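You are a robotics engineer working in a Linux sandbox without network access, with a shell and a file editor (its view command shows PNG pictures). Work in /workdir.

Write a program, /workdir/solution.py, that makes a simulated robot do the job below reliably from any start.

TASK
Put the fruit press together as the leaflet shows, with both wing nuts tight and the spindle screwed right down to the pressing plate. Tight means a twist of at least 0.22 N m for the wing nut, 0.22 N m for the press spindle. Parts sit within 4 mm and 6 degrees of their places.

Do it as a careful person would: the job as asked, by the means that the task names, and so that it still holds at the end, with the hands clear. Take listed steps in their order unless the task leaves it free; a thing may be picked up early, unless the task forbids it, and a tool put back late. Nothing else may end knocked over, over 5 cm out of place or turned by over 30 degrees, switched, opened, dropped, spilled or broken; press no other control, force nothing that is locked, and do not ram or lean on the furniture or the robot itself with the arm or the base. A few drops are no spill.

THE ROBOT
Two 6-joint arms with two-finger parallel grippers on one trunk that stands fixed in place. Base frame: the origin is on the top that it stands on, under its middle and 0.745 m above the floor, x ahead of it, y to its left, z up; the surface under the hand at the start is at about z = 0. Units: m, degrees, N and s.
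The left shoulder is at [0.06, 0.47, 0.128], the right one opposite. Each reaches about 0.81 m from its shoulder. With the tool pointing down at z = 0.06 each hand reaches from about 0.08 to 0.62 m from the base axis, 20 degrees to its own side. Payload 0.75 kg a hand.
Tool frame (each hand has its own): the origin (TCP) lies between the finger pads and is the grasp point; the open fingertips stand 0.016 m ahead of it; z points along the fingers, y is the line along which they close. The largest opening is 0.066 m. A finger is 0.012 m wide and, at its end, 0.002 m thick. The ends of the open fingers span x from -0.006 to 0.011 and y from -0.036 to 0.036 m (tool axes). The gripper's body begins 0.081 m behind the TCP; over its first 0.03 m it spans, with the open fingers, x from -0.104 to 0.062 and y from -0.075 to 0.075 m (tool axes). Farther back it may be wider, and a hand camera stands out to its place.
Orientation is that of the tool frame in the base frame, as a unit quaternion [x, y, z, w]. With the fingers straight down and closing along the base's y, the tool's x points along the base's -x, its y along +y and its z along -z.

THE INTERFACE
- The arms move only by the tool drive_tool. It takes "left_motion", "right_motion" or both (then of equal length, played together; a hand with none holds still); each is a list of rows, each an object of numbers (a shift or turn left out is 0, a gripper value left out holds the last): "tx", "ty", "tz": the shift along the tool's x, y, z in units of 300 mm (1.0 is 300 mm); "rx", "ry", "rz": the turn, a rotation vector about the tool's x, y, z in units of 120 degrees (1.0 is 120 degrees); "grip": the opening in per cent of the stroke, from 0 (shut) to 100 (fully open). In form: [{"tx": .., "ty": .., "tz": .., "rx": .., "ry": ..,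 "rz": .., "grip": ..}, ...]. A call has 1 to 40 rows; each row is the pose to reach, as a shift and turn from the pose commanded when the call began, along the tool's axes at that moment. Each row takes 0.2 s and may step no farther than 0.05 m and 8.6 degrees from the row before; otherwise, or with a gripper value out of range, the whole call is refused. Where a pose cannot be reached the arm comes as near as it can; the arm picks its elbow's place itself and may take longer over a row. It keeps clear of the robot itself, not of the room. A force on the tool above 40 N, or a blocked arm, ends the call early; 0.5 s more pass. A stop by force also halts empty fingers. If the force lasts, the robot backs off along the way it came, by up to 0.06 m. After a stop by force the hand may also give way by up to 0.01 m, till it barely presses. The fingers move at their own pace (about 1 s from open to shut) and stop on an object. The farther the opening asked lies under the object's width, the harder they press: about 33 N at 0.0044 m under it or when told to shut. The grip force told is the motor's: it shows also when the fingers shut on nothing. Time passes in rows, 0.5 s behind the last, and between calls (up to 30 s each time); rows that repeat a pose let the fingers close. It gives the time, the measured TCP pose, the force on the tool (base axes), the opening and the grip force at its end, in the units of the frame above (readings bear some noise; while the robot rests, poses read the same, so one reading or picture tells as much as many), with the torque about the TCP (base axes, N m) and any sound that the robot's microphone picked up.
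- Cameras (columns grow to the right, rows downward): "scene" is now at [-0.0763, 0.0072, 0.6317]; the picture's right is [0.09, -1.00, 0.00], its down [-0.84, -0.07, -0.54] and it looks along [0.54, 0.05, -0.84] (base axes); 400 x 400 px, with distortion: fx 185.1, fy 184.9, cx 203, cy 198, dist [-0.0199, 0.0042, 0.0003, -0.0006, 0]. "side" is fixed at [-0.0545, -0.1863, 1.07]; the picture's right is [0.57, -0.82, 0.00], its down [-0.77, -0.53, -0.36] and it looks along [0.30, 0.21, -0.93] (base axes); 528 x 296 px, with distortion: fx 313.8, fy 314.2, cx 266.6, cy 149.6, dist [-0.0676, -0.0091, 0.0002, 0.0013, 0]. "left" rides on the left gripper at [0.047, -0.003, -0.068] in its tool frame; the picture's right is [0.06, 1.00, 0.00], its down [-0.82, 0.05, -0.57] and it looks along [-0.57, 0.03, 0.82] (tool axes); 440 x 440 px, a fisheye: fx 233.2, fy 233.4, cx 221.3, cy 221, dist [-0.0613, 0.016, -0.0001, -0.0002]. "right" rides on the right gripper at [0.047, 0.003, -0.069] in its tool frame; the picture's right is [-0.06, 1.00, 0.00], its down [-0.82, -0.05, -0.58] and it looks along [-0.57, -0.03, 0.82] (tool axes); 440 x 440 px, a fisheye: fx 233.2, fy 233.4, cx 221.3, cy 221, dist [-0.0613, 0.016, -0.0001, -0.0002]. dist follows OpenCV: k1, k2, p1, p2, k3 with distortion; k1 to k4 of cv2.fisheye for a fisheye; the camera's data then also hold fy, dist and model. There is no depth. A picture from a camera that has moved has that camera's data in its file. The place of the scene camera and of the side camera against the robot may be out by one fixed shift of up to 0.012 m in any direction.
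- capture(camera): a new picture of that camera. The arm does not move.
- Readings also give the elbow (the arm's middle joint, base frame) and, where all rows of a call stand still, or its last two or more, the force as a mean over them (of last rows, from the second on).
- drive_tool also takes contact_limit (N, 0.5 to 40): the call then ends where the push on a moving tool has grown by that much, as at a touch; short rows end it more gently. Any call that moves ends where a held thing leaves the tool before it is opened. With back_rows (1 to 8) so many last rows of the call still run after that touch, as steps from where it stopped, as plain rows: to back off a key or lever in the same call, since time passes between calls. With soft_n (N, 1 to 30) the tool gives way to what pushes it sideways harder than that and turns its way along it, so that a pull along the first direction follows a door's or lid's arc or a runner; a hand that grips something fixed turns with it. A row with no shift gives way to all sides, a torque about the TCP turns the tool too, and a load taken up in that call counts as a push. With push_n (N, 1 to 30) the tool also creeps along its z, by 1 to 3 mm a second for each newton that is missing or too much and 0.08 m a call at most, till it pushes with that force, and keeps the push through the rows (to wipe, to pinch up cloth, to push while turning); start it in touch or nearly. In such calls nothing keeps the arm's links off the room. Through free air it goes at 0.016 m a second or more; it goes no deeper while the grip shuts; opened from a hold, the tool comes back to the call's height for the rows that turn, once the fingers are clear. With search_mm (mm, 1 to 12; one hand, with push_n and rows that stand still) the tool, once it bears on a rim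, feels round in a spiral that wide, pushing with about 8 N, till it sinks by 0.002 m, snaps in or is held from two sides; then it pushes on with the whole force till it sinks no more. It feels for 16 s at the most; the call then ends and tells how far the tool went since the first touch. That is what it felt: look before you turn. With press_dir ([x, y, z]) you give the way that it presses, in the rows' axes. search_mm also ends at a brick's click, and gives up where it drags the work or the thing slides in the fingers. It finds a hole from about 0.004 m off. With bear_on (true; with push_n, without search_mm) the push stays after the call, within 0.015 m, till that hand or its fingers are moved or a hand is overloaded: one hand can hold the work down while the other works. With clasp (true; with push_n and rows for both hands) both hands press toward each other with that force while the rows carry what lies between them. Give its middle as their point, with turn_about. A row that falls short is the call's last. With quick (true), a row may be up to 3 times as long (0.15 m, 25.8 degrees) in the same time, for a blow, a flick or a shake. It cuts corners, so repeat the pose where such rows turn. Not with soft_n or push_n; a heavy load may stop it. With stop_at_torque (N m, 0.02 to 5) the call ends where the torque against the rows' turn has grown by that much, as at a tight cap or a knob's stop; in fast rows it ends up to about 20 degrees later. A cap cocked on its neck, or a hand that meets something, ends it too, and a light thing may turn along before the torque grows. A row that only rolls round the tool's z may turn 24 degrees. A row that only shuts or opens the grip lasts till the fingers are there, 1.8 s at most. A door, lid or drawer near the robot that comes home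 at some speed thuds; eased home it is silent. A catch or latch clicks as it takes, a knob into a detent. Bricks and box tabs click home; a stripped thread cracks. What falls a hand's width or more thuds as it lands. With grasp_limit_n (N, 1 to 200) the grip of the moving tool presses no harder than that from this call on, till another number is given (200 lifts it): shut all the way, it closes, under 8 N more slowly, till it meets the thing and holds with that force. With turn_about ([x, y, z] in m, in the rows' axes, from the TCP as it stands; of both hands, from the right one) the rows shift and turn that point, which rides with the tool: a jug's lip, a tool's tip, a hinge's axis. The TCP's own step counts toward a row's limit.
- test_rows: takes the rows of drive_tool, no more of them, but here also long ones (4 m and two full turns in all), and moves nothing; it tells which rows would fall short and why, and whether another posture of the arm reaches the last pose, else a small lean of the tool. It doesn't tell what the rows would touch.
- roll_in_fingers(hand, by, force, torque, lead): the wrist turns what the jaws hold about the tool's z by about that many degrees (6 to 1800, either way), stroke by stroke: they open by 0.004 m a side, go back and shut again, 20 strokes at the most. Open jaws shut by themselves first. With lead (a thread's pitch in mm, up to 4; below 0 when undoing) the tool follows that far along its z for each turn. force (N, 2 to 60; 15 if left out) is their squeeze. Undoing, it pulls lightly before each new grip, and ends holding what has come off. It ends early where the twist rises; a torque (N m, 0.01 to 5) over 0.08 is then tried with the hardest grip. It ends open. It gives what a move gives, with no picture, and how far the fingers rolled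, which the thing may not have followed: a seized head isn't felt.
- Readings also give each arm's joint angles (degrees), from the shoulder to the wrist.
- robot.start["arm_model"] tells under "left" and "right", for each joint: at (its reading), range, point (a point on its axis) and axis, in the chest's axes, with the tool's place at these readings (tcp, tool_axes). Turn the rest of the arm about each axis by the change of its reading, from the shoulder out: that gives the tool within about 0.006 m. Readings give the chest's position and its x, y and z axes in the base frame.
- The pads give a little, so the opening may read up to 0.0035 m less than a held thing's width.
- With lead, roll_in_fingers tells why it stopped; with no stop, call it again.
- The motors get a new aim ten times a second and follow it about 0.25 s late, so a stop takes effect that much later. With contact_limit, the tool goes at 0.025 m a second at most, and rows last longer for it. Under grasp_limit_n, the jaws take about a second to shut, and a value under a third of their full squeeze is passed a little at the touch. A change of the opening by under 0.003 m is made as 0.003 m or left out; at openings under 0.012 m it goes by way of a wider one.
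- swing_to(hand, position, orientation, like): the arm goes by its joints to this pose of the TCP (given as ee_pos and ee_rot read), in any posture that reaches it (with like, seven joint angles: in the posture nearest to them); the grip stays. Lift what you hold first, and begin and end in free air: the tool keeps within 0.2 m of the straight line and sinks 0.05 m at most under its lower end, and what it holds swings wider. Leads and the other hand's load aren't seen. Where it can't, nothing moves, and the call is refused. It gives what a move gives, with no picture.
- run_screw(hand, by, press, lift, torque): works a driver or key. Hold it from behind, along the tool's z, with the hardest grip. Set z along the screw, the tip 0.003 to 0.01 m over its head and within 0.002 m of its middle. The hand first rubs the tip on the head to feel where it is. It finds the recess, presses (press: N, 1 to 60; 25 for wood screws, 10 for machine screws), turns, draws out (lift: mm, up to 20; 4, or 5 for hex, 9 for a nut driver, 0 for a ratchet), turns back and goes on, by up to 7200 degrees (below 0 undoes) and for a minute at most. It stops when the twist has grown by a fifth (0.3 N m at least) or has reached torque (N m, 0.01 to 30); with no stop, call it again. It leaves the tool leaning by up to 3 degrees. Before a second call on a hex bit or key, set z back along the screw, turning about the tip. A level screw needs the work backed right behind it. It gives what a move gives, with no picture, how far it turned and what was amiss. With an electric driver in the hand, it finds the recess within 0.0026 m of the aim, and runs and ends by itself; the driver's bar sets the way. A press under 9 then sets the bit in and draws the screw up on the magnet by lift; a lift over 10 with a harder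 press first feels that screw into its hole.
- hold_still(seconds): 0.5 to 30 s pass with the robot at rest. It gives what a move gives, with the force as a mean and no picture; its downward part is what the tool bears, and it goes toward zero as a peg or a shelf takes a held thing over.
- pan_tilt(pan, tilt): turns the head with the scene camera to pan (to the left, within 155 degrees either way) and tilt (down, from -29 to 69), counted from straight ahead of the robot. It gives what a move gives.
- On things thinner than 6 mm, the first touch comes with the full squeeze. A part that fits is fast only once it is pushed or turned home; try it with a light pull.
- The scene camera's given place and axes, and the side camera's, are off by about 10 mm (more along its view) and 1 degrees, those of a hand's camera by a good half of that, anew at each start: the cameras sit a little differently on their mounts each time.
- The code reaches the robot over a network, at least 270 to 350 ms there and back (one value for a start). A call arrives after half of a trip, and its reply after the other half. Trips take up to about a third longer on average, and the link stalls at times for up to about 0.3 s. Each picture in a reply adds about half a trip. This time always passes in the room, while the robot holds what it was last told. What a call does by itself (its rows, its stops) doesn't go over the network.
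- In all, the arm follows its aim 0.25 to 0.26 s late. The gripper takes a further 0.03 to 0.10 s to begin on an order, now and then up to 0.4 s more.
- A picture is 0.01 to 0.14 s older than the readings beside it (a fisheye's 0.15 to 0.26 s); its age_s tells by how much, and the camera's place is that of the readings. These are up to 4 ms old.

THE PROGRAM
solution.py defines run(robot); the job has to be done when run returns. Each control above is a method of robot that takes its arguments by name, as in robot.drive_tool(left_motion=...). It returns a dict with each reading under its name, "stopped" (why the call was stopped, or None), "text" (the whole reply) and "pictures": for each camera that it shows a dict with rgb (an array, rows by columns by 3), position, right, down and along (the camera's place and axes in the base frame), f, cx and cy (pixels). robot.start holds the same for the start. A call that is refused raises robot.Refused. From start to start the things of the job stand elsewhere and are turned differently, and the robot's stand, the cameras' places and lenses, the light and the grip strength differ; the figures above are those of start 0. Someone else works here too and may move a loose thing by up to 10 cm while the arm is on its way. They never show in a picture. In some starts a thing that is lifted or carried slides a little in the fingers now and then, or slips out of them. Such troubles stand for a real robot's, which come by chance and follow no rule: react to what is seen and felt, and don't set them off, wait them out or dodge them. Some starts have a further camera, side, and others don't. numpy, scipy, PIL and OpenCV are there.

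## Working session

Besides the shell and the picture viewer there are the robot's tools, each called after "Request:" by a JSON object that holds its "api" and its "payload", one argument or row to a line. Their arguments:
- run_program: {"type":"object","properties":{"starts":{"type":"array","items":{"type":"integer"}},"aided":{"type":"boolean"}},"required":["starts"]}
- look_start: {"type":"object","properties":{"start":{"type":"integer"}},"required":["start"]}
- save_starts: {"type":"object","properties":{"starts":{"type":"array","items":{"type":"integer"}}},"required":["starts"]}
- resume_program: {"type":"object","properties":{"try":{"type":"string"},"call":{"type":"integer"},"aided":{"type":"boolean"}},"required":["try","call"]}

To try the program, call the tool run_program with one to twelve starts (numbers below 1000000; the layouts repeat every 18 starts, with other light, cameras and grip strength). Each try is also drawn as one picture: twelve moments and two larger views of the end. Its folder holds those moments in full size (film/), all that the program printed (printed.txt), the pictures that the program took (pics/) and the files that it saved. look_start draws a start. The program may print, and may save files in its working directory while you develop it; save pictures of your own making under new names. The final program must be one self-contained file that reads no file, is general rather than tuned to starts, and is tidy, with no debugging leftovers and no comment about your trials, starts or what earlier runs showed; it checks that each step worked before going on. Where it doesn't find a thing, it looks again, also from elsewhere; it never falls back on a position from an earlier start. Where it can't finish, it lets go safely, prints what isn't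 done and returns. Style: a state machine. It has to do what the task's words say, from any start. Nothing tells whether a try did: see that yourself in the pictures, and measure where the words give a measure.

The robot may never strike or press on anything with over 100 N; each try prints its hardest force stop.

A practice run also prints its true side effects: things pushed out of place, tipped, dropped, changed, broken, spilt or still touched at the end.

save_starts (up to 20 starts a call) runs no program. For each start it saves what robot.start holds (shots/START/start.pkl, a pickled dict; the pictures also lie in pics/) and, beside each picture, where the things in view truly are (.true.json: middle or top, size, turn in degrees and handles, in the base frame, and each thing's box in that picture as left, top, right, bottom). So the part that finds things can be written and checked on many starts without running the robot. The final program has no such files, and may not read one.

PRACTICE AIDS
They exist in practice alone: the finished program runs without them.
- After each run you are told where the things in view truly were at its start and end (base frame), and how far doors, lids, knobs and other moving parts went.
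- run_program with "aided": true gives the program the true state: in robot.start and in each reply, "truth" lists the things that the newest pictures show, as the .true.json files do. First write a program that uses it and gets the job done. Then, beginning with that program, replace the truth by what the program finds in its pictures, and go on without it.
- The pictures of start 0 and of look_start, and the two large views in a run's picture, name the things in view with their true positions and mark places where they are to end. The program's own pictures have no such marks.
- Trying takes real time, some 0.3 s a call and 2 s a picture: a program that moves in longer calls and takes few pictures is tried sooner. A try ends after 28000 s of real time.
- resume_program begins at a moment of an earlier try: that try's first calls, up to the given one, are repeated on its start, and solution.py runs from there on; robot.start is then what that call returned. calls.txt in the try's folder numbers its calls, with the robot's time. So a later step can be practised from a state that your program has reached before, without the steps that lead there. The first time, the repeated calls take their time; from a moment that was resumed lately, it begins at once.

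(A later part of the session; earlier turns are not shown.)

```bash
cd /workdir; cat src/e_arm.py src/f_world.py
```

```text
OPEN = 0.066


class Arm:
    """One arm in true joint angles: the motors' readings plus calibrated offsets."""

    def __init__(self, robot, hand):
        self.robot, self.hand, self.chain = robot, hand, Chain(hand)
        self.offset, self.bias = np.zeros(6), np.zeros(6)
        self.mount = self.finger_view = MOUNTS[hand]
        self.held = self.grasp = self.width = None
        start = robot.start
        self.note(robot.swing_to(hand=hand, position=list(start[hand + '_ee_pos']), orientation=list(start[hand + '_ee_rot']),
                                 like=list(start[hand + '_joint angles'])))
        self.command = read_pose(start, hand)
        self.ordered = self.chain.joints(self.command)

    def note(self, reply):
        self.reply, self.read = reply, read_joints(reply, self.hand, self.chain)
        self.opening = reply[self.hand + '_opening']

    @property
    def q(self):
        return self.read + self.offset

    @property
    def T(self):
        return self.chain.tool(self.q)

    @property
    def twist(self):
        """The torque with which the tool turns something clockwise, seen from above."""
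        return self.reply[self.hand + '_ft_torque'][2]

    def send(self, angles, grip=None, **options):
        """Order rows of motor angles. Returns why the robot stopped, or None."""
        for first in range(0, len(angles), 40):
            poses, rows, turned = self.chain.tool(angles[first:first + 40]), [], np.zeros(3)
            for T in poses:
                step = inv(self.command) @ T
                short = rotvec(step)
                turned = min(short, short * (1 - 360 / (norm(short) + 1e-9)), key=lambda v: norm(v - turned))
                rows.append(dict(zip(('tx', 'ty', 'tz', 'rx', 'ry', 'rz'), map(float, np.r_[step[:3, 3] / 0.3, turned / 120]))))
                if grip is not None:
                    rows[-1]['grip'] = float(np.clip(100 * grip / OPEN, 0, 100))
            self.note(self.robot.drive_tool(**{self.hand + '_motion': rows}, **options))
            if self.reply['stopped']:
                log('STOP', self.reply['stopped'], self.T[:3, 3] / MM, self.opening)  # dev
                self.command, self.ordered = read_pose(self.reply, self.hand), self.read
                return self.reply['stopped']
            self.command = poses[-1]
        self.ordered = angles[-1]
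        return None

    def spaced(self, angles):
        """The rows with more put between wherever one would step too far."""
        rows, last = [], self.ordered
        for q in angles:
            distance, turned = gap(self.chain.tool(last), self.chain.tool(q))
            count = int(max(distance / 0.044, turned / 8.0)) + 1
            rows += [last + (q - last) * (k + 1) / count for k in range(count)]
            last = q
        return np.array(rows)

    def follow(self, path, grip=None, free=True, **options):
        """Go through rows of true joint angles, leading each joint by its sag and its dead band.

        A free move that ends where it should also teaches what is left of each joint's error."""
        if not np.isfinite(path).all():
            raise Setback('out of reach')
        before, last, way, rows = self.read, self.q, np.zeros(6), []
        for q in path:
            moved = abs(q - last) > 0.012
            way, last = np.where(moved, np.sign(q - last), way), np.where(moved, q, last)
            sag, play = self.chain.slack(q)
            rows.append(q - self.offset + self.bias + sag + way * play)
            rows[-1][2] = max(rows[-1][2], UPPER_ARM_SET + 1.5)
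        stopped = self.send(self.spaced(rows), grip, **options)
        if stopped and 'stop_at_torque' not in options:
            raise Setback('the %s arm was stopped' % self.hand)
        if free and not stopped and gap(self.T, self.chain.tool(path[-1]))[0] < 0.009:
            lead = self.ordered - self.read - sag
            slid = (way != 0) & (abs(self.read - before) > 0.04)
            shown = np.where(slid, lead - way * play, np.clip(self.bias, lead - play, lead + play))
            self.bias = np.clip(self.bias + np.where(slid, 0.5, 0.7) * (shown - self.bias), -0.7, 0.7)
            REC.append((self.hand, before, np.array(rows), self.read, way, self.reply[self.hand + '_wrist_force'], self.reply[self.hand + '_ft_torque'], self.held and self.held.kind))  # dev
        return stopped

    def through(self, goals, step=0.035, **options):
        """Move in joint space through the goals, easing out at the last."""
        points = np.array([self.q] + list(goals))
        dense = np.concatenate([np.linspace(a, b, 12, endpoint=False) for a, b in zip(points, points[1:])] + [points[-1:]])
        poses = self.chain.tool(dense)
        effort = [max(d / step, a / 7.2) for d, a in map(gap, poses, poses[1:])]
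        clock = np.r_[0, np.cumsum(np.maximum(effort, abs(np.diff(dense, axis=0)).max(1) / 12) + 1e-9)]
        marks = np.r_[np.arange(clock[-1] - 0.6, 0, -1)[::-1], max(clock[-1] - 0.15, 0.85 * clock[-1]), clock[-1]]
        self.follow(np.array([np.interp(marks, clock, joint) for joint in dense.T]).T, **options)

    def straight(self, *goals, spacing=0.01):
        """Joint angles along straight lines from the tool's pose through the goals."""
        poses = [self.T]
        for start, goal in zip([self.T, *goals], goals):
            distance, turned = gap(start, goal)
            count = int(max(distance / spacing, turned / 4)) + 1
            poses += [blend(start, goal, (k + 1) / count) for k in range(count)]
        path = self.chain.joints(np.array(poses))
        if not np.all(abs(np.diff(path, axis=0)) < 90):
            raise Setback('out of reach')
        return path[1:]

    def line(self, *goals, step=0.015, **options):
        self.through(self.straight(*goals), step, **options)

    def miss(self, T, point=(0, 0, 0)):
        return apply(T, point) - apply(self.T, point)

    def settle(self, T, point=(0, 0, 0), within=0.8 * MM, tries=3):
        """Work the tool to a nearby pose until a point of it is there."""
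        for _ in range(tries):
            log('   settle', self.miss(T, point) / MM)  # dev
            if norm(self.miss(T, point)) > 0.009:
                raise Setback('something is in the way')
            if norm(self.miss(T, point) * [1, 1, 0.4]) < within and gap(self.T, T)[1] < 0.7:
                break
            self.line(T, step=0.01)

    def press(self, T, shake=0.0):
        """Aim at a pose that something may be in the way of, circling round it by `shake` at the end."""
        ring = np.r_[circle(shake / 2, 6), circle(shake, 8), [[0, 0]]] if shake else []
        self.follow(self.straight(T, *(shift([x, y, 0]) @ T for x, y in ring), spacing=0.004), free=False)

    def swivel(self, T, axis, degrees, sink=0.0, step=7.2, **options):
        """From the pose T, turn clockwise round the plumb line through a point, sinking by `sink` on the way."""
        shares = np.linspace(0, 1, int(abs(degrees) / step) + 2)[1:]
        return self.follow(self.chain.joints(np.array([up(-sink * s) @ about(axis, turn(Z, -degrees * s)) @ T for s in shares])), **options)

    def relax(self):
        self.follow([self.q], free=False)

    def grip(self, opening):
        self.send(np.array([self.ordered]), opening)

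    def look(self):
        picture = self.robot.capture(camera=self.hand)['pictures'][self.hand]
        view = View(picture, self.T @ self.mount)
        view.hide_fingers(self.finger_view, self.opening)
        view.dev = keep_shot(self, picture)  # dev
        return view


# --------------------------------------------------------------------- world

# Room that things take: (middle, half sizes, corner radius round z), in millimetres.
BULK = {
    'base': [((0, 0, 21), (0, 0, 22), 90), ((-100, 0, 14), (10, 7, 14), 0), ((0, 0, 12), (14, 119, 12), 0)] +
            [((0, y, top / 2), (0, 0, top / 2), r) for y in (POST, -POST) for top, r in ((POST_TOP, 7.5), (STUD_TOP, 4))],
    'rack': [((0, 0, 6), (125, 30, 6), 0), ((0, 0, 14), (118, 11, 14), 0)],
    'stave': [((0, 0, 47.5), (12, 5.5, 47.5), 0)],
    'hoop': [((x, y, 7), (0, 0, 7), 9) for x, y in circle(63, 28)],
    'plate': [((0, 0, 7), (0, 0, 7), 51), ((0, 0, 56), (0, 0, 56.5), 14)],
    'beam': [((0, 0, 6), (119, 15, 6), 0)],
    'nut': [((0, 0, 6), (0, 0, 6), 9), ((0, 0, 13), (21, 2, 10), 0)],
    'spindle': [((0, 0, 33), (0, 0, 33), 6), ((0, 0, 76), (32, 7.5, 7.5), 0), ((0, 0, 76), (0, 0, 10), 11)],
    'block': [((0, 0, 17), (30, 30, 18), 0)],
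    'pot': [((0, 0, 55), (0, 0, 55), 58)],
    'leaflet': [((30, 0, 140), (30, 230, 140), 0)],
    'mast': [((0, 0, 300), (0, 0, 300), 25), ((0, 0, 20), (0, 0, 20), 50)],
}


def gripper_balls(opening):
    """Centres and radii of balls that cover the gripper, in the tool's frame."""
    finger_balls = [(x, y + opening / MM / 2, z, r) for x, y, z, r in (
        (1, 1.5, 14.5, 2), (7.5, 1.5, 14.5, 2), (0, 3, 6, 3.5), (8, 3.5, 6, 3.5), (-2, 5, -4, 5), (8, 6, -4, 5), (-4, 7, -16, 7), (8, 10, -16, 7),
        (-8, 9, -30, 8), (10, 15, -30, 8), (-13, 12, -46, 11), (10, 20, -44, 11), (-12, 20, -66, 16), (8, 24, -64, 16))]
    body = [(-3, y, -102, 23) for y in (-54, -27, 0, 27, 54)] + [(-82, 0, -106, 27), (-50, 0, -120, 25), (48, 0, -76, 14), (44, 0, -100, 18),
                                                                   (0, 0, -135, 38), (0, 0, -170, 38), (0, 0, -200, 42)]
    return np.array(finger_balls + [(x, -y, z, r) for x, y, z, r in finger_balls] + body) * MM


class Thing:
    def __init__(self, kind, T):
        self.kind, self.T, self.fitted, self.riders = kind, T, False, []

    def move(self, T):
        """Set the thing's pose; what stands on it goes along."""
        for rider in self.riders:
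            rider.T = T @ inv(self.T) @ rider.T
        self.T = T

    def laden(self):
        """The thing's shape with all that stands on it."""
        return Shape([(finish, apply(inv(self.T) @ part.T, grid * MM) / MM) for part in [self] + self.riders for finish, grid in part.shape.solids])

    @property
    def shape(self):
        return SHAPES.get(self.kind)

    def distance(self, P):
        """How far each point is from the thing."""
        local, best = apply(inv(self.T), P) / MM, np.inf
        for middle, half, radius in BULK[self.kind]:
            d = abs(local - middle) - half
            side = np.hypot(np.maximum(d[..., 0], 0), np.maximum(d[..., 1], 0)) + np.minimum(d[..., :2].max(-1), 0) - radius
            best = np.minimum(best, np.hypot(np.maximum(side, 0), np.maximum(d[..., 2], 0)) + np.minimum(np.maximum(side, d[..., 2]), 0))
        return best * MM

    def hulls(self):
        """The corners of each piece of the thing's bulk."""
        for middle, half, radius in BULK[self.kind]:
            around = (rect(2 * half[0], 2 * half[1])[:, None] + circle(radius)).reshape(-1, 2)
            yield apply(self.T, (loft([(around, -half[2]), (around, half[2])]).reshape(-1, 3) + middle) * MM)

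    def skin(self):
        """Points on the thing's edges, in its own frame."""
        lines = self.shape.lines
        P = np.concatenate([lines['A'] + t * (lines['B'] - lines['A']) for t in np.linspace(0, 1, 13)])
        return P[np.unique(np.round(P / 0.012), axis=0, return_index=True)[1]]


class World:
    """The things on the table, and ways round them."""

    def __init__(self):
        self.things = [Thing('mast', np.eye(4))]

    def add(self, kind, T):
        self.things.append(Thing(kind, T))
        return self.things[-1]

    def all(self, kind):
        return [thing for thing in self.things if thing.kind == kind]

    def clearance(self, arm, path, opening=None, skip=(), load=None, table=1):
        """The least distance from the arm (and what it carries) to anything, for each row of joint angles.

        The distance to the table counts `table` times."""
        elbow, wrist, T = arm.chain.links(np.array(path))
        balls = gripper_balls(arm.opening if opening is None else opening)
        if load is not None:
            balls = np.r_[balls, np.c_[load, np.zeros(len(load))]]
        P = np.einsum('nij,kj->nki', T[:, :3, :3], balls[:, :3]) + T[:, None, :3, 3]
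        share = np.linspace(0.1, 0.9, 9)[:, None]
        P = np.concatenate([P, wrist[:, None] + share * (elbow - wrist)[:, None]], 1)
        radius = np.r_[balls[:, 3], [0.038] * len(share)]
        least = table * (P[..., 2] - radius) + radius
        low, high = P.min((0, 1)) - 0.3, P.max((0, 1)) + 0.3
        for thing in self.things:
            if thing not in skip and thing is not arm.held and np.all((thing.T[:2, 3] > low[:2]) & (thing.T[:2, 3] < high[:2])):
                least = np.minimum(least, thing.distance(P))
        return (least - radius).min(1)

    def route(self, arm, goal, opening=None, margin=0.025):
        """Joint-space waypoints to the goal that keep clear of things."""
        start, rng = arm.q, np.random.default_rng(0)
        load = None if arm.held is None else apply(inv(arm.grasp), arm.held.skin())
        options = [[]]
        for lift in (5, 10, 16, 24, 34):
            raised = lambda share: start + share * (goal - start) - [0, lift, 0, 0, 0, 0]
            options += [[raised(0.5)], [raised(0.1)], [raised(0.9)], [raised(0.25), raised(0.75)], [raised(0), raised(1)]]
        for _ in range(60):
            options.append([start + share * (goal - start) + rng.normal([0, -18, 0, 0, 0, 0], [4, 10, 10, 5, 8, 10]) for share in (0, 1)])
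        best = None
        for vias in options:
            points = np.array([start] + [np.clip(via, np.maximum(LIMITS[0], [-180] * 4 + [10, -180]), LIMITS[1]) for via in vias] + [goal])
            path = np.concatenate([np.linspace(a, b, int(abs((b - a) * [1, 1, 1, 0.5, 0.5, 0.3]).max() / 2) + 2) for a, b in zip(points, points[1:])])
            room = self.clearance(arm, path, opening, load=load)
            way = np.r_[0, np.cumsum(norm(np.diff(arm.chain.tool(path)[:, :3, 3], axis=0), axis=1))]
            wanted = np.minimum(margin, np.minimum(room[0] + 0.25 * way, room[-1] + 0.25 * (way[-1] - way)) - 2 * MM)
            short = (wanted - room).max()
            if best is None or short < best[0]:
                best = short, points[1:], room.min()
            if short <= 0:
                break
        best[0] > 0 and log('   route', len(best[1]), 'short %.1f room %.1f' % (best[0] / MM, best[2] / MM))  # dev
        if best[0] > 0.6 * margin:
            raise Setback('no clear way')
        return best[1]
```

```bash
cd /workdir; cat src/g_survey.py src/h_hands.py src/j_job.py
```

```text
# -------------------------------------------------------------------- survey

# Kinds in the order in which they are sought: how many, the yaws to try, and the least score that counts.
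SOUGHT = {'base': (1, range(-45, 46, 3), 0.55), 'rack': (2, range(0, 180, 3), 0.4), 'hoop': (1, [0], 0.6), 'beam': (1, range(0, 180, 3), 0.6),
          'plate': (1, [0], 0.45), 'pot': (6, [0], 0.45), 'leaflet': (1, range(-30, 31, 5), 0.5), 'block': (1, range(0, 90, 10), 0.6),
          'spindle': (1, range(0, 360, 10), 0.45), 'nut': (2, [0], 0.6)}


def survey(view):
    """Everything that one picture of the whole table shows: a list of (kind, pose on the table, score)."""
    found = []
    for kind, (count, yaws, least) in SOUGHT.items():
        span = (0.48, 0.7) if kind in ('pot', 'leaflet') else (0.32, 0.6)
        for _ in range(count):
            score, T = search(view, kind, (0.28, 0), span, 0.004, yaws)[0]
            if score < least:
                break
            found.append((kind, T, score))
            for corners in Thing(kind, T).hulls() if kind not in ('spindle', 'leaflet') else ():
                view.hide(corners)
            if kind == 'rack':
                view.hide(apply(T, loft([(rect(226, 12), 12), (rect(226, 12), 107)]).reshape(-1, 3) * MM))
    return found


def calibrate(sightings, base):
    """Find both arms' joint offsets and camera mounts from (arm, motor angles, base in the camera's frame).

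    Returns the base's pose and the share of the sightings that agree with it."""
    arms = list(dict.fromkeys(arm for arm, _, _ in sightings))
    sigma = np.r_[30, 30, 10, np.tile([1, 1, 1, 2, 2, 2, 0.3, 0.8, 0.8, 0.2, 0.2, 0.2], len(arms))]
    moved = lambda x: base @ placed(x[0] * MM, x[1] * MM, x[2])

    def errors(x):
        rows = []
        for arm, read, seen in sightings:
            own = x[3:].reshape(-1, 12)[arms.index(arm)]
            E = inv(moved(x) @ up(0.04)) @ arm.chain.tool(read + own[:6]) @ arm.finger_view @ nudge(own[6:]) @ seen @ up(0.04)
            rows.append(np.r_[E[:3, 3] / MM, rotvec(E)] / [0.4, 0.4, 0.6, 0.3, 0.3, 0.3])
        return np.array(rows)

    x = np.zeros(len(sigma))
    for scale in (1000, 30, 10, 5, 4, 4):
        E = errors(x)
        weight = np.repeat(1 / (1 + (norm(E, axis=1) / scale) ** 2), 6)
        J = np.stack([(errors(x + 1e-3 * e) - E).ravel() / 1e-3 for e in np.eye(len(x))], 1)
        x = x - np.linalg.solve(J.T * weight @ J + np.diag(sigma ** -2), J.T @ (weight * E.ravel()) + x / sigma ** 2)
    for arm, own in zip(arms, x[3:].reshape(-1, 12)):
        arm.offset, arm.mount = own[:6], arm.finger_view @ nudge(own[6:])
    log('calibration', x, norm(errors(x), axis=1))  # dev
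    return moved(x), np.mean(norm(errors(x), axis=1) < 6)


# ------------------------------------------------------------------ handling

DOWN = turn(Y, 180)
PAD = np.array([4, 0, 8]) * MM  # the middle of the fingertips' pads, in the tool's frame


def grasp(point, closing, lean=0.0, roll=0.0):
    """A tool pose from above with the pads at a point (mm); `closing` is the heading of the line on which they close.

    A positive lean lowers the camera's side."""
    return shift(np.array(point) * MM) @ turn(Z, closing - 90) @ DOWN @ turn(Y, -lean) @ turn(X, roll) @ shift(-PAD)


class Hands:
    """Looking, reaching, taking and putting down."""

    def __init__(self, robot):
        self.robot, self.world = robot, World()
        self.left, self.right = self.arms = Arm(robot, 'left'), Arm(robot, 'right')

    def go(self, arm, T, opening=None):
        goal = arm.solve(T)
        if goal is None:
            raise Setback('out of reach')
        wide = None if opening is None else max(opening, arm.opening)
        if arm.through(self.world.route(arm, goal, wide), grip=opening):
            raise Setback('stopped on the way')

    def park(self, arm):
        T = shift([0.27, arm.chain.shoulder[1] * 1.06, 0.27]) @ DOWN
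        if gap(arm.T, T)[0] > 0.04:
            self.go(arm, T, None if arm.held else OPEN)

    def merit(self, arm, poses, opening, skip=(), load=None, enough=0.012):
        """Millimetres of room that the tool has at these poses, less where a joint nears its end; None if out of reach."""
        path = [arm.solve(T) for T in poses]
        if any(q is None for q in path) or np.ptp(path, axis=0).max() > 120:
            return None
        room = min(self.world.clearance(arm, path, opening, skip, load, 4).min(), enough) / MM
        slack = np.minimum(np.min(path, 0) - LIMITS[0], LIMITS[1] - np.max(path, 0))
        if room < 0 or np.any(slack < [2, 2, 6, 2, 2, 4]):
            return None
        return room - 0.25 * np.maximum([10, 10, 30, 10, 12, 15] - slack, 0).sum()

    def vantages(self, arm, target, distance, tilts=(0, 20, 40), room=0.03):
        """Joint angles from which the hand's camera sees a point from this far."""
        poses = [shift(target) @ turn(Z, around) @ turn(Y, tilt) @ turn(Z, roll) @ DOWN @ shift([-0.03, 0, 0.068 - distance])
                 for tilt in tilts for around in range(0, 360 if tilt else 1, 30) for roll in range(0, 360, 30)]
        angles = np.array([q for q in map(arm.solve, poses) if q is not None and q[2] > 25 and np.all(abs(q[3:]) < [80, 117, 160])]).reshape(-1, 6)
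        return angles[self.world.clearance(arm, angles, OPEN) > room] if len(angles) else angles

    def face(self, arm, target, distance, **options):
        """Go to the nearest posture that shows a point."""
        angles = self.vantages(arm, target, distance, **options)
        if not len(angles):
            raise Setback('nowhere to look from')
        self.go(arm, arm.chain.tool(angles[norm((angles - arm.q) * [1, 1, 1, 1, 1, 0.4], axis=1).argmin()]), OPEN)

    def refit(self, view, thing, sigma, reaches=(16, 3, 2), pivot=np.eye(4)):
        """The thing's pose as the view shows it, near where it is believed to be, and how well it matches."""
        shape, parts = (thing.laden(), [thing] + thing.riders) if thing.kind == 'rack' else (thing.shape, [thing])
        others = [(other.shape, other.T) for other in self.world.things
                  if other not in parts and other.shape and other.fitted and norm(other.T[:2, 3] - thing.T[:2, 3]) < 0.16]
        T, score = fit(view, shape, thing.T, sigma, reaches, others, thing.T @ pivot)
        keep_fit(view, thing.kind, thing.T, T, score, others=[(o.kind, o.T) for o in self.world.things if o is not thing and o.shape and o.fitted])  # dev
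        E = inv(thing.T @ pivot) @ T @ pivot  # dev
        log('  fit', getattr(view, 'dev', ''), thing.kind, '%.2f' % score, E[:3, 3] / MM, rotvec(E))  # dev
        return T, score

    def inspect(self, arm, sigma, reaches=(16, 3, 2)):
        """Look how the held thing lies in the fingers. Returns the view and how well the thing matches."""
        view, thing = arm.look(), arm.held
        thing.T = arm.T @ inv(arm.grasp)
        thing.T, score = self.refit(view, thing, sigma, reaches, arm.grasp @ shift(PAD))
        arm.grasp = inv(thing.T) @ arm.T
        return view, score

    def plan(self, arm, thing, goals, grasps, turns, width, rise):
        """Choose how to hold a thing so that it can be taken and set at one of the goals, coming from `rise` above.

        `grasps` are (cost, tool pose on the thing) and `turns` the turns that leave the thing looking the same.
        Returns (merit, thing's pose, grasp, goal) or None."""
        def best(poses, heights, G, opening):
            rated = [(self.merit(arm, [up(z) @ T @ G for z in heights], opening, [thing]), T) for T in poses]
            return max((pair for pair in rated if pair[0] is not None), key=lambda pair: pair[0], default=None)

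        plans = []
        for cost, G in grasps:
            take = best([thing.T @ S for S in turns], (0, 0.02, 0.045), G, width + 0.011)
            put = take and best([goal @ S for goal in goals for S in turns], (0, rise / 2, rise), G, width + 0.006)
            if put:
                plans.append((min(take[0], put[0]) + 0.2 * (take[0] + put[0]) - cost, take[1], G, put[1], take[0], put[0]))
        found = max(plans, key=lambda plan: plan[0], default=None)
        found and log('plan', thing.kind, len(plans), 'merit', found[0], found[4], found[5], 'lean', angle(found[2][:3, 2], -Z) * np.sign(-found[2][2, 0]), arm.solve(found[1] @ found[2]), arm.solve(found[3] @ found[2]))  # dev
        return found and found[:4]

    def take(self, arm, thing, G, width, sigma, lift=0.03):
        self.go(arm, up(0.045) @ thing.T @ G, min(width + 0.035, OPEN))
        T, score = self.refit(arm.look(), thing, sigma, pivot=G @ shift(PAD))
        thing.T = T
        arm.line(up(0.022) @ thing.T @ G, grip=width + 0.011)
        arm.line(thing.T @ G, 0.008)
        arm.settle(thing.T @ G, PAD, 1.2 * MM, 2)
        arm.grip(0)
        log('gripped', arm.opening, arm.reply[arm.hand + '_grip_force'], inv(thing.T @ G)[:3] @ arm.T[:, 3] / MM)  # dev
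        if abs(arm.opening + 0.0012 - width) > 0.003:
            raise Setback('missed the ' + thing.kind)
        arm.held, arm.grasp = thing, inv(thing.T) @ arm.T
        arm.line(up(lift) @ arm.T, 0.012)

    def lower(self, arm, goal, rim, slack=0.002):
        """Let the held thing down to its goal; it meets its seat `rim` above that. Tells how high above the goal it ends."""
        T, foot = goal @ arm.grasp, inv(arm.grasp)[:3, 3]
        height = lambda: -arm.miss(T, foot)[2]
        arm.line(up(rim + 0.004) @ T)
        arm.settle(up(rim + 0.004) @ T, foot)
        for aim in ([rim - 0.006] if rim > 0.009 else []) + [-0.003]:
            for shake in (0, 0.002, 0.004):
                arm.press(up(aim) @ T, shake)
                log('  lower aim %.1f' % (aim / MM), shake, -arm.miss(T, foot) / MM, arm.reply[arm.hand + '_wrist_force'])  # dev
                if height() < max(aim + 0.0035, slack):
                    break
            else:
                break
        return height()

    def release(self, arm, width, rise=0.035):
        thing = arm.held
        arm.follow([arm.q], free=False)
        thing.T = arm.T @ inv(arm.grasp)
        arm.grip(width + 0.006)
        arm.held = None
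        arm.line(up(rise) @ arm.T, 0.012)


# ----------------------------------------------------------------------- job

HALF_TURNS, TWELFTH_TURNS = [turn(Z, 180 * k) for k in range(2)], [turn(Z, 30 * k) for k in range(12)]
STAVE_GRASPS = [(abs(lean - 15) / 8 + 2 * (lean < 0), grasp((0, 0, STAVE_LENGTH - 11), 90, lean)) for lean in (-20, -10, 0, 8, 15, 22, 30, 38)]
HOOP_GRASPS = [(abs(lean - 10) / 8, grasp((63.2, 0, 14), 0, lean)) for lean in (0, 10, 20)]
PLATE_GRASPS = [(abs(lean - 25) / 8, grasp((0, 0, PLATE_HEIGHT - 6), 0, lean)) for lean in (15, 25, 35, 42)]
BEAM_GRASPS = [(abs(lean - 30) / 8, grasp((0, 0, 12.5), 90, lean)) for lean in (0, 10, 20, 30, 36)]


def socket(k):
    return turn(Z, 30 * k) @ shift([SOCKET_RING * MM, 0, SOCKET_FLOOR * MM]) @ turn(Z, 90)


class Job(Hands):
    def look_round(self):
        for arm in self.arms:
            arm.line(up(max(0.29 - arm.T[2, 3], 0.001)) @ shift(-0.1 * (arm.T[:3, 3] - arm.chain.shoulder) * [1, 1, 0]) @ arm.T, 0.03, grip=OPEN)
            arm.finger_view, score = fit_mount(self.robot.capture(camera=arm.hand)['pictures'][arm.hand], MOUNTS[arm.hand], arm.opening)
            arm.mount = arm.finger_view
            log('fingers', score)  # dev
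            self.park(arm)
        self.robot.pan_tilt(pan=0, tilt=62)
        for kind, T, score in survey(View(self.robot.capture(camera='scene')['pictures']['scene'])):
            log(kind, T[:3, 3], heading(T[:3, 0]), score)  # dev
            self.world.add(kind, T)
        self.base = self.world.all('base')[0]
        for rack in self.world.all('rack'):
            rack.riders = [self.world.add('stave', rack.T @ shift([x * MM, 0, 0.012])) for x in range(-100, 101, 40)]

    def gauge(self):
        sightings, yaw = [], heading(self.base.T[:3, 0])
        for arm in self.arms:
            angles = self.vantages(arm, self.base.T[:3, 3] + [0, 0, 0.04], 0.27, (0, 15, 30), 0.04)
            spread = angles * [2, 2, 2, 1, 1, 0.5]
            chosen = [norm(angles - arm.q, axis=1).argmin()]
            while len(chosen) < 6:
                chosen.append(norm(spread[:, None] - spread[chosen], axis=2).min(1).argmax())
            for q in sorted(angles[chosen], key=lambda q: q[5]):
                self.go(arm, arm.chain.tool(q))
                view = arm.look()
                T = search(view, 'base', self.base.T[:2, 3], (0.04, 0.04), 0.002, np.arange(yaw - 12, yaw + 13, 3))[0][1]
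                T, score = fit(view, self.base.shape, T, [10, 10, 10, 2.5, 2.5, 4], (8, 5, 3, 2, 2), pivot=T @ up(0.04))
                keep_fit(view, 'base', T, T, score)  # dev
                log('gauge', arm.hand, q, score)  # dev
                if score > 0.45:
                    sightings.append((arm, arm.read, inv(view.T) @ T))
            self.park(arm)
        T, share = calibrate(sightings, self.base.T)
        for thing in self.world.things[1:]:
            thing.T = shift(T[:3, 3] - self.base.T[:3, 3]) @ thing.T if thing is not self.base else thing.T
        self.base.T, self.base.fitted = T, True

    def find_rack(self, arm, rack):
        self.face(arm, rack.T[:3, 3] + [0, 0, 0.03], 0.27, tilts=(0, 20))
        view, yaw = arm.look(), heading(rack.T[:3, 0])
        rack.move(search(view, 'rack', rack.T[:2, 3], (0.03, 0.03), 0.002, np.arange(yaw - 9, yaw + 10, 1.5))[0][1])
        rack.move(self.refit(view, rack, [6, 6, 0.5, 0.2, 0.2, 1.5])[0])
        for thing in [rack] + rack.riders:
            thing.fitted = True

    def aim_at_base(self, arm, place, sigma):
        """Look at the held thing and the base together; returns where the thing has to go."""
        view, score = self.inspect(arm, sigma)
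        base, score = self.refit(view, self.base, [1.5, 1.5, 0.4, 0.1, 0.1, 0.6], (4, 3, 2), up(0.04))
        return base @ place

    def set_stave(self, arm, rack, k):
        plans = [(self.plan(arm, stave, [self.base.T @ socket(k)], STAVE_GRASPS, HALF_TURNS, 0.011, 0.035), stave) for stave in (rack.riders[0], rack.riders[-1])]
        (_, stave_T, G, goal), stave = max((pair for pair in plans if pair[0]), key=lambda pair: pair[0][0])
        stave.T, place = stave_T, inv(self.base.T) @ goal
        self.take(arm, stave, G, 0.011, [3, 3, 0.4, 0.5, 0.5, 2])
        rack.riders.remove(stave)
        self.go(arm, up(0.03) @ goal @ arm.grasp)
        goal = self.aim_at_base(arm, place, [1.5, 1, 0.7, 0.6, 1.5, 1])
        height = self.lower(arm, goal, (SOCKET_TOP - SOCKET_FLOOR) * MM)
        self.release(arm, 0.011)
        stave.T = self.base.T @ place
        return height

    def find(self, arm, thing, span=0.03):
        self.face(arm, thing.T[:3, 3] + [0, 0, 0.02], 0.27, tilts=(20, 40))
        view, yaw = arm.look(), heading(thing.T[:3, 0])
        yaws = np.arange(yaw - 9, yaw + 10, 1.5) if thing.kind in ('beam', 'block') else [yaw]
        score, thing.T = search(view, thing.kind, thing.T[:2, 3], (span, span), 0.002, yaws)[0]
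        log('search', thing.kind, score)  # dev
        thing.T, score = self.refit(view, thing, [4, 4, 0.5, 0.2, 0.2, 2 if len(yaws) > 1 else 0.01])
        thing.fitted = True

    def mount(self, arm, thing, place, grasps, turns, width, rim, sigma):
        self.find(arm, thing)
        _, thing.T, G, goal = self.plan(arm, thing, [self.base.T @ place], grasps, turns, width, rim + 0.012)
        place = inv(self.base.T) @ goal
        self.take(arm, thing, G, width, [2, 2, 0.4, 0.2, 0.2, sigma[5]])
        self.inspect(arm, sigma)
        self.go(arm, up(rim + 0.012) @ goal @ arm.grasp)
        goal = self.aim_at_base(arm, place, sigma)
        height = self.lower(arm, goal, rim)
        self.inspect(arm, sigma)
        self.release(arm, width)
        thing.T = self.base.T @ place
        arm.grip(OPEN)
        thing.T, score = self.refit(arm.look(), thing, [1.5, 1.5, 3, 1, 1, sigma[5]])
        return height
```

```bash
cd /workdir; cat dev/devhead.py dev/nutlib.py dev/x1.py dev/x2.py tools/build.py tools/env.py tools/fake.py tools/dry.py tools/show.py tools/nut1.py; ls runs old old/*; ls shots/0 shots/0/pics
```

```text
import os, sys, time, pickle
LOG = open('log.txt', 'a') if os.path.exists('printed.txt') else sys.stdout
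REC, SHOTS = [], []
def log(*a):
    with np.printoptions(precision=2, suppress=True, linewidth=220):
        print(*[round(v, 3) if isinstance(v, float) else v for v in a], file=LOG, flush=True)
def keep_shot(arm, picture):
    SHOTS.append(dict(pic=picture, hand=arm.hand, T=arm.T, q=arm.q, mount=arm.mount, fv=arm.finger_view, open=arm.opening, clock=arm.reply['clock'], fits=[]))
    return len(SHOTS) - 1
def keep_fit(view, kind, T0, T, score, **kw):
    if hasattr(view, 'dev'): SHOTS[view.dev]['fits'].append(dict(kind=kind, T0=T0, T=T, score=score, **kw))
def dev_dump():
    pickle.dump(SHOTS, open('shots.pkl', 'wb')); pickle.dump(REC, open('rec.pkl', 'wb'))
import types
class Counted:
    def __init__(s, robot, n=0): s.r, s.n, s.start, s.Refused = robot, n, robot.start, robot.Refused
    def __getattr__(s, name):
        def call(**k):
            out = getattr(s.r, name)(**k); s.n += 1
            text = out.get('text', '')
            for line in text.splitlines():
                if any(w in line.lower() for w in ('sound', 'heard', 'click', 'thud', 'crack', 'slip', 'left the')): log('TEXT', s.n, line[:200])
            return out
        return call
    def __reduce__(s): return (int, (s.n,))
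def _module():
    m = types.ModuleType(__name__); m.__dict__.update(globals()); sys.modules[__name__] = m
def checkpoint(job, name):
    if not isinstance(job.robot, Counted): return
    _module(); pickle.dump(job, open('cp_%s.pkl' % name, 'wb')); log('CHECKPOINT', name, 'call', job.robot.n, 'clock', job.left.reply['clock'], job.right.reply['clock'])
def restore(robot, path):
    _module(); job = pickle.load(open('/workdir/runs/' + path, 'rb')); robot.n = job.robot; job.robot = robot
    for a in job.arms: a.robot = robot
    return job
RESTS={'nut':[(up(.009)@turn(X,90)@up(-.009),360,[2,2,.5,3,8,7]),(np.eye(4),180,[2,2,.5,.3,.3,7])],
 'spindle':[(up(.0085)@turn(X,-85)@up(-.038),360,[2,2,.7,2,6,4])]}
def find_small(job,arm,kind,xy,d=.2,span=.03):
    job.face(arm,np.r_[xy,0],d,room=.02); v=arm.look()
    P=search(v,kind,xy,(span,span),.003,range(0,360,10) if kind!='nut' else [0])[0][1]
    out=[(*match(v,SHAPES[kind],[placed(*P[:2,3],yaw)@rest for yaw in range(0,period,10)]),sigma,rest) for rest,period,sigma in RESTS[kind]]
    m,T,sigma,rest=max(out,key=lambda o:o[0])
    T,sc=fit(v,SHAPES[kind],T,sigma,(5,3,2),pivot=T@inv(rest)@up(.009),spacing=.008); keep_fit(v,kind,T,T,sc); log('found',kind,m,sc,T[:3,3]/MM)
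    return job.world.add(kind,T)
def state(arm,tag):
    T=arm.T@inv(arm.grasp) if arm.held else arm.T; r=arm.reply; h=arm.hand
    log(tag,'j6 %.1f lead %.2f'%(arm.q[5],arm.ordered[5]-arm.read[5]),T[:3,3]/MM,'tilt %.1f'%min(angle(T[:3,2],Z),angle(T[:3,2],-Z)),'open %.1f'%(arm.opening/MM),r[h+'_grip_force'],'F',r[h+'_wrist_force'],'M',r[h+'_ft_torque'],'push',arm.push()[:3])
def run(robot):
    job=restore(robot,'010_start15/cp_beam.pkl'); W=job.world; arm=job.right
    W.things=[t for t in W.things if t.kind!='nut']; beam=W.all('beam')[0]
    nut=find_small(job,arm,'nut',(.5,-.11))
    G=up(.0234)@turn(Z,90)@DOWN
    stud=job.base.T@shift([0,-.105,.1715])
    q=[(arm.solve(nut.T@S@G),S) for S in HALF_TURNS]; nut.T=nut.T@min((p for p in q if p[0] is not None),key=lambda p:abs(p[0][5]))[1]
    job.take(arm,nut,G,.042,[2,2,.5,.3,.3,4])
    job.inspect(arm,[1,1,1,3,3,2]); log('grasp',inv(arm.grasp)[:3,3]/MM,rotvec(inv(G)@arm.grasp))
    goal=min((stud@turn(Z,a) for a in range(0,360,10)),key=lambda g:999 if arm.solve(g@arm.grasp) is None else abs(arm.solve(g@arm.grasp)[5]+160))
    job.go(arm,up(.022)@goal@arm.grasp)
    v,sc=job.inspect(arm,[1,1,1,3,3,2])
    B,sc=job.refit(v,beam,[2,2,.7,.2,.2,1],pivot=inv(beam.T)@stud); goal=B@inv(beam.T)@goal
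    log('goal',goal[:3,3]/MM)
    foot=inv(arm.grasp)[:3,3]
    arm.line(up(.005)@goal@arm.grasp); arm.settle(up(.005)@goal@arm.grasp,foot); state(arm,'hover')
    checkpoint(job,'hover'); pickle.dump(goal,open('goal.pkl','wb'))
    for z in (2,0,-2,-4,-6):
        arm.press(up(z*MM)@goal@arm.grasp); state(arm,'z %d'%z)
    job.inspect(arm,[1,1,1,3,3,2])
    for k in range(1,11):
        arm.press(up(-.006)@goal@turn(Z,-32*k)@arm.grasp); state(arm,'turn %d'%(32*k))
    job.inspect(arm,[1,1,1,3,3,2])
    arm.follow([arm.q],free=False); arm.grip(.052); T=nut.T; arm.held=None; state(arm,'open'); job.refit(arm.look(),nut,[1,1,2,3,3,2])
    checkpoint(job,'open')
def swivel(arm,T,deg,dz,step,**k):
    n=int(abs(deg)/step)+1
    return arm.follow([arm.chain.joints(up(dz*(i+1)/n)@about(T[:3,3],turn(Z,-deg*(i+1)/n))@T) for i in range(n)],**k)
def run(robot):
    job=restore(robot,'011_start15/cp_open.pkl'); W=job.world; arm=job.right; nut=W.all('nut')[0]; beam=W.all('beam')[0]
    G=up(.0234)@turn(Z,90)@DOWN; nut.T=level(nut.T)
    for stroke in range(16):
        if abs(arm.chain.joints(nut.T@G)[5]-arm.q[5])>90: nut.T=nut.T@turn(Z,180)
        swivel(arm,nut.T@G,-180,0,7.5,grip=.052); nut.T=nut.T@turn(Z,180)
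        v=arm.look(); T,sc=job.refit(v,nut,[1,1,1,.3,.3,4],(5,3,2)); nut.T=level(T)
        arm.settle(nut.T@G,tries=1)
        arm.grip(0); arm.held,arm.grasp=nut,inv(nut.T)@arm.T; state(arm,'grip')
        slow=nut.T[2,3]<.1645
        st=swivel(arm,nut.T@G,180,-.00063,2.3 if slow else 7.5,free=False,stop_at_torque=.1); state(arm,'  turn')
        if st: break
        nut.T=level(arm.T@inv(arm.grasp)); arm.follow([arm.q],free=False); arm.grip(.052); arm.held=None
    checkpoint(job,'snug'); q=arm.q
    for k in range(1,16):
        arm.follow([q+[0,0,0,0,0,2*k-1],q+[0,0,0,0,0,2*k]],free=False); state(arm,'  tight')
        if k%5==0:
            v,_=job.inspect(arm,[1,1,1,3,3,4]); beam.T,sc=job.refit(v,beam,[2,2,.7,.2,.2,3],pivot=inv(beam.T)@nut.T)
    arm.follow([arm.q],free=False); arm.grip(.052)
import sys,glob,re
src=''.join(open(f).read() for f in sorted(glob.glob('/workdir/src/[a-z]_*.py')))
if sys.argv[1:]==['final']:
    src=''.join(l for l in src.splitlines(True) if not l.rstrip().endswith('# dev'))
else:
    src+='\n'+open('/workdir/dev/devhead.py').read()+''.join('\n'+open('/workdir/dev/'+f+'.py').read() for f in sys.argv[1:])
    src+='''
_run = run
def run(robot):
    try: _run(Counted(robot))
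    except Exception:
        import traceback; log(traceback.format_exc()); print(traceback.format_exc()[-600:])
    finally: dev_dump()
'''
compile(src,'solution.py','exec'); open('/workdir/solution.py','w').write(src); print(len(src.splitlines()),'lines')
import sys,os,time,pickle,glob
os.environ['OMP_NUM_THREADS']='1'; os.environ['OPENBLAS_NUM_THREADS']='1'
sys.path.insert(0,'/workdir/tools')
from mont import mont
for _f in sorted(glob.glob('/workdir/src/[a-z]_*.py')): exec(compile(open(_f).read(),_f,'exec'))
np.set_printoptions(precision=2,suppress=True,linewidth=200)
def load(run,st=None,name='shots'):
    return pickle.load(open(glob.glob(f'/workdir/runs/{run:03d}_start{"*" if st is None else st}/{name}.pkl')[0],'rb'))
def draw(v,objs,k=3,crop=None,size=None,raw=False):
    im=np.uint8(np.clip(255*np.clip(v.img*[1,.85,.7]*.62,0,9)**.7,0,255))[...,::-1]; im=cv2.resize(im,None,fx=k,fy=k,interpolation=cv2.INTER_CUBIC); U=[]
    for m,T in objs:
        E=outline(m,v,inv(v.T)@T,spacing=.03/k); u=v.see(apply(T,E['P'])); ok=sample(v.valid,u)>.5; U.append(u[ok])
        for p,sl in zip((u[ok]+.5)*k-.5,E['rim'][ok]):
            if not raw: cv2.circle(im,tuple(int(a*8) for a in p),7,(0,0,255) if sl else (255,128,0),-1,cv2.LINE_AA,3)
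    if size:
        c=(U[0].min(0)+U[0].max(0))/2 if len(U[0]) else (220,150); l,t=np.clip(np.array(c)-np.array(size)/2,0,np.array(v.img.shape[1::-1])-size); crop=(l,t,l+size[0],t+size[1])
    if crop: l,t,r,b=crop; im=im[int(t*k):int(t*k)+int((b-t)*k),int(l*k):int(l*k)+int((r-l)*k)]
    return im
def ray(v,uv):
    from scipy.optimize import least_squares
    r=least_squares(lambda x:v.project(np.r_[x,1])-uv,[0,0]).x; return v.T[:3,:3]@unit(np.r_[r,1])
def on_z(v,uv,z):
    d=ray(v,uv); return v.T[:3,3]+d*(z-v.T[2,3])/d[2]
exec(open('/workdir/dev/devhead.py').read())
"""Dry run against an ideal robot with blank pictures from a start: catches coding errors."""
exec(open('/workdir/tools/env.py').read())
class Fake:
    class Refused(Exception): pass
    def __init__(s,st):
        s.start=pickle.load(open(f'/workdir/shots/{st}/start.pkl','rb')); s.r=dict(s.start); s.T={h:read_pose(s.r,h) for h in('left','right')}; s.n=0; s.r['stopped']=None
    def out(s):
        for h,T in s.T.items():
            q=Chain(h).joints(T); s.r[h+'_ee_pos']=list(T[:3,3]); s.r[h+'_ee_rot']=list(Rotation.from_matrix(T[:3,:3]).as_quat()); s.r[h+'_joint angles']=list(np.insert(q,2,0))
        s.n+=1; return dict(s.r)
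    def swing_to(s,**k): return s.out()
    def pan_tilt(s,**k): return s.out()
    def hold_still(s,**k): return s.out()
    def capture(s,camera): return dict(pictures=s.start['pictures'])
    def drive_tool(s,**k):
        for h in s.T:
            T0=s.T[h]
            for r in k.get(h+'_motion',[]):
                T=T0@shift([.3*r[a] for a in('tx','ty','tz')])@turn([120*r[a] for a in('rx','ry','rz')]); d,a=gap(s.T[h],T); assert d<.05 and a<8.6,(d,a); s.T[h]=T; s.r['clock']+=.2
                if 'grip' in r: s.r[h+'_opening']=max(r["grip"]*.00066,s.r[h+"_opening"]-.0122 if r["grip"]==0 else 0)
        return s.out()
exec(open('/workdir/tools/fake.py').read())
exec(open('/workdir/dev/'+sys.argv[1]+'.py').read())
def calibrate(s,b): return b,1
def fit(v,sh,T,*a,**k): return T,.7
_s=search
def search(v,kind,c,span,step,yaws=(0,),*a,**k): return _s(v,kind,c,span,step,yaws,*a,**k) if not v.fisheye else [(.9,placed(*c,yaws[len(yaws)//2]))]
Chain.slack=lambda s,q:(np.zeros(6),np.zeros(6))
for st in sys.argv[2:]:
    r=Fake(int(st)); t=time.time(); run(r); print('calls',r.n,'clock',r.r['clock'],time.time()-t)
"""show.py run start k cols crop|- raw idx...  : draw shots with their fits"""
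from env import *
def view_of(s):
    v=View(s['pic'],s['T']@s['mount']); v.hide_fingers(s['fv'],s['open']); return v
if __name__=='__main__':
    a=sys.argv; S=load(int(a[1]),int(a[2])); k=float(a[3]); crop=None if a[5]=='-' else tuple(map(int,a[5].split(','))); im=[]; idx=list(map(int,a[7:]))
    for i in idx:
        s=S[i]; v=view_of(s); last={}
        for f in s['fits']: last[(f['kind'],tuple(np.round(f['T'][:2,3]/.03)))]=f
        im.append(draw(v,[(SHAPES[f['kind']],f['T']) for f in last.values()],k,crop,raw=a[6]=='1'))
    mont(im,'/workdir/v/a.png',int(a[4]),1,labels=[str(i) for i in idx])
from show import *
import re
RESTS={'nut':[(up(.009)@turn(X,90)@up(-.009),360,[2,2,.5,3,8,7]),(np.eye(4),180,[2,2,.5,.3,.3,7])],
 'spindle':[(up(.0085)@turn(X,-85)@up(-.038),360,[2,2,.7,2,6,4])]}
def rest_pose(v,kind,xy):
    out=[(*match(v,SHAPES[kind],[placed(*xy,yaw)@rest for yaw in range(0,period,10)]),sigma,rest) for rest,period,sigma in RESTS[kind]]
    out.sort(key=lambda o:-o[0]); m,T,sigma,rest=out[0]
    T,sc=fit(v,SHAPES[kind],T,sigma,(5,3,2),pivot=T@inv(rest)@up(.009),spacing=.008)
    return T,sc,m,out[-1][0]
kind=sys.argv[1]
im=[];lab=[]
for st in (1,2,3,5,6,8,9,15):
    S=load(10,st)
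    for l in open(f'/workdir/runs/010_start{st}/log.txt'):
        m=re.match(r'VIEW %s (\S+) (\d+) \[\s*(\S+)\s+(\S+)'%('nut' if kind=='nut' else '(?:spindle|block)'),l)
        if not m: continue
        v=view_of(S[int(m[2])]); t=time.time()
        F=search(v,kind,(float(m[3])*MM,float(m[4])*MM),(.16,.16) if kind!='nut' else (.03,.03),.003,range(0,360,10) if kind!='nut' else [0],count=2)
        sc0,P=F[0]
        if sc0<.3: continue
        T,sc,mm,rv=rest_pose(v,kind,P[:2,3])
        print(st,m[1],m[2],np.array([f[0] for f in F]),'match %.2f %.2f fit %.2f'%(mm,rv,sc),apply(T,[0,0,.009 if kind=='nut' else .038])*1000,'%.0f roll %.0f tilt %.0f'%(heading(T[:3,0]),90-angle(T[:3,0],Z),angle(T[:3,2],Z)),'%.1fs'%(time.time()-t))
        im.append(draw(v,[(SHAPES[kind],T)],2.6 if kind=='nut' else 1.3,size=(80,80) if kind=='nut' else (160,160))); lab.append('%d:%s'%(st,m[2]))
mont(im,'/workdir/v/%s.png'%kind,10,1,labels=lab)
old:
src3

old/src3:
a_geometry.py
b_parts.py
c_vision.py
d_kin.py
e_arm.py
f_world.py
g_survey.py
h_hands.py
j_job.py

runs:
002_start1
003_start0
004_start0
005_start0
006_start0
006_start1
006_start2
006_start3
007_start0
007_start2
008_start0
008_start2
009_start0
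009_start4
010_start1
010_start15
010_start2
010_start3
010_start5
010_start6
010_start8
010_start9
011_start15
012_start15
013_start15
shots/0:
pics
start.pkl

shots/0/pics:
000_left.json
000_left.png
000_left.true.json
000_right.json
000_right.png
000_right.true.json
000_scene.json
000_scene.png
000_scene.true.json
000_side.json
000_side.png
000_side.true.json
```

View /workdir/start0/pics/000_scene.png

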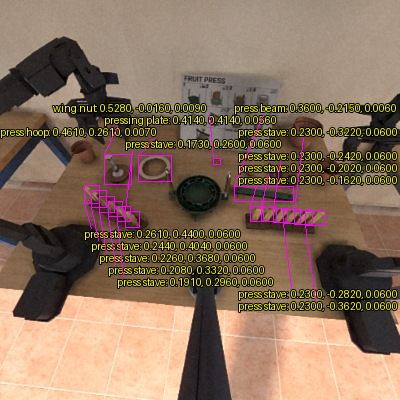

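```bash
cd /workdir; cat tools/mont.py; python tools/mont.py v/a.png 3 2.0 40,110,370,270 $(for i in 0 1 2 3 4 5 6 7 8; do echo shots/$i/pics/000_scene.png; done); python tools/mont.py v/b.png 3 2.0 40,110,370,270 $(for i in 9 10 11 12 13 14 15 16 17; do echo shots/$i/pics/000_scene.png; done)
```

```text
import sys, cv2, numpy as np
def mont(files, dst, cols, k=1.0, crop=None, labels=None):
    ims=[]
    for i,f in enumerate(files):
        im = cv2.imread(f) if isinstance(f,str) else f
        if im is None: continue
        if crop: l,t,r,b=crop; im=im[t:b,l:r]
        im=cv2.resize(im,None,fx=k,fy=k,interpolation=cv2.INTER_CUBIC)
        lab = labels[i] if labels else (f[-28:] if isinstance(f,str) else str(i))
        cv2.putText(im,lab,(3,14),cv2.FONT_HERSHEY_SIMPLEX,0.45,(0,255,255),1)
        ims.append(im)
    h=max(i.shape[0] for i in ims); w=max(i.shape[1] for i in ims)
    rows=(len(ims)+cols-1)//cols
    out=np.zeros((rows*h,cols*w,3),np.uint8)
    for i,im in enumerate(ims):
        out[(i//cols)*h:(i//cols)*h+im.shape[0],(i%cols)*w:(i%cols)*w+im.shape[1]]=im
    cv2.imwrite(dst,out)
if __name__=='__main__':
    a=sys.argv
    crop=None if a[4]=='-' else tuple(map(int,a[4].split(',')))
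    mont(a[5:],a[1],int(a[2]),float(a[3]),crop)
```

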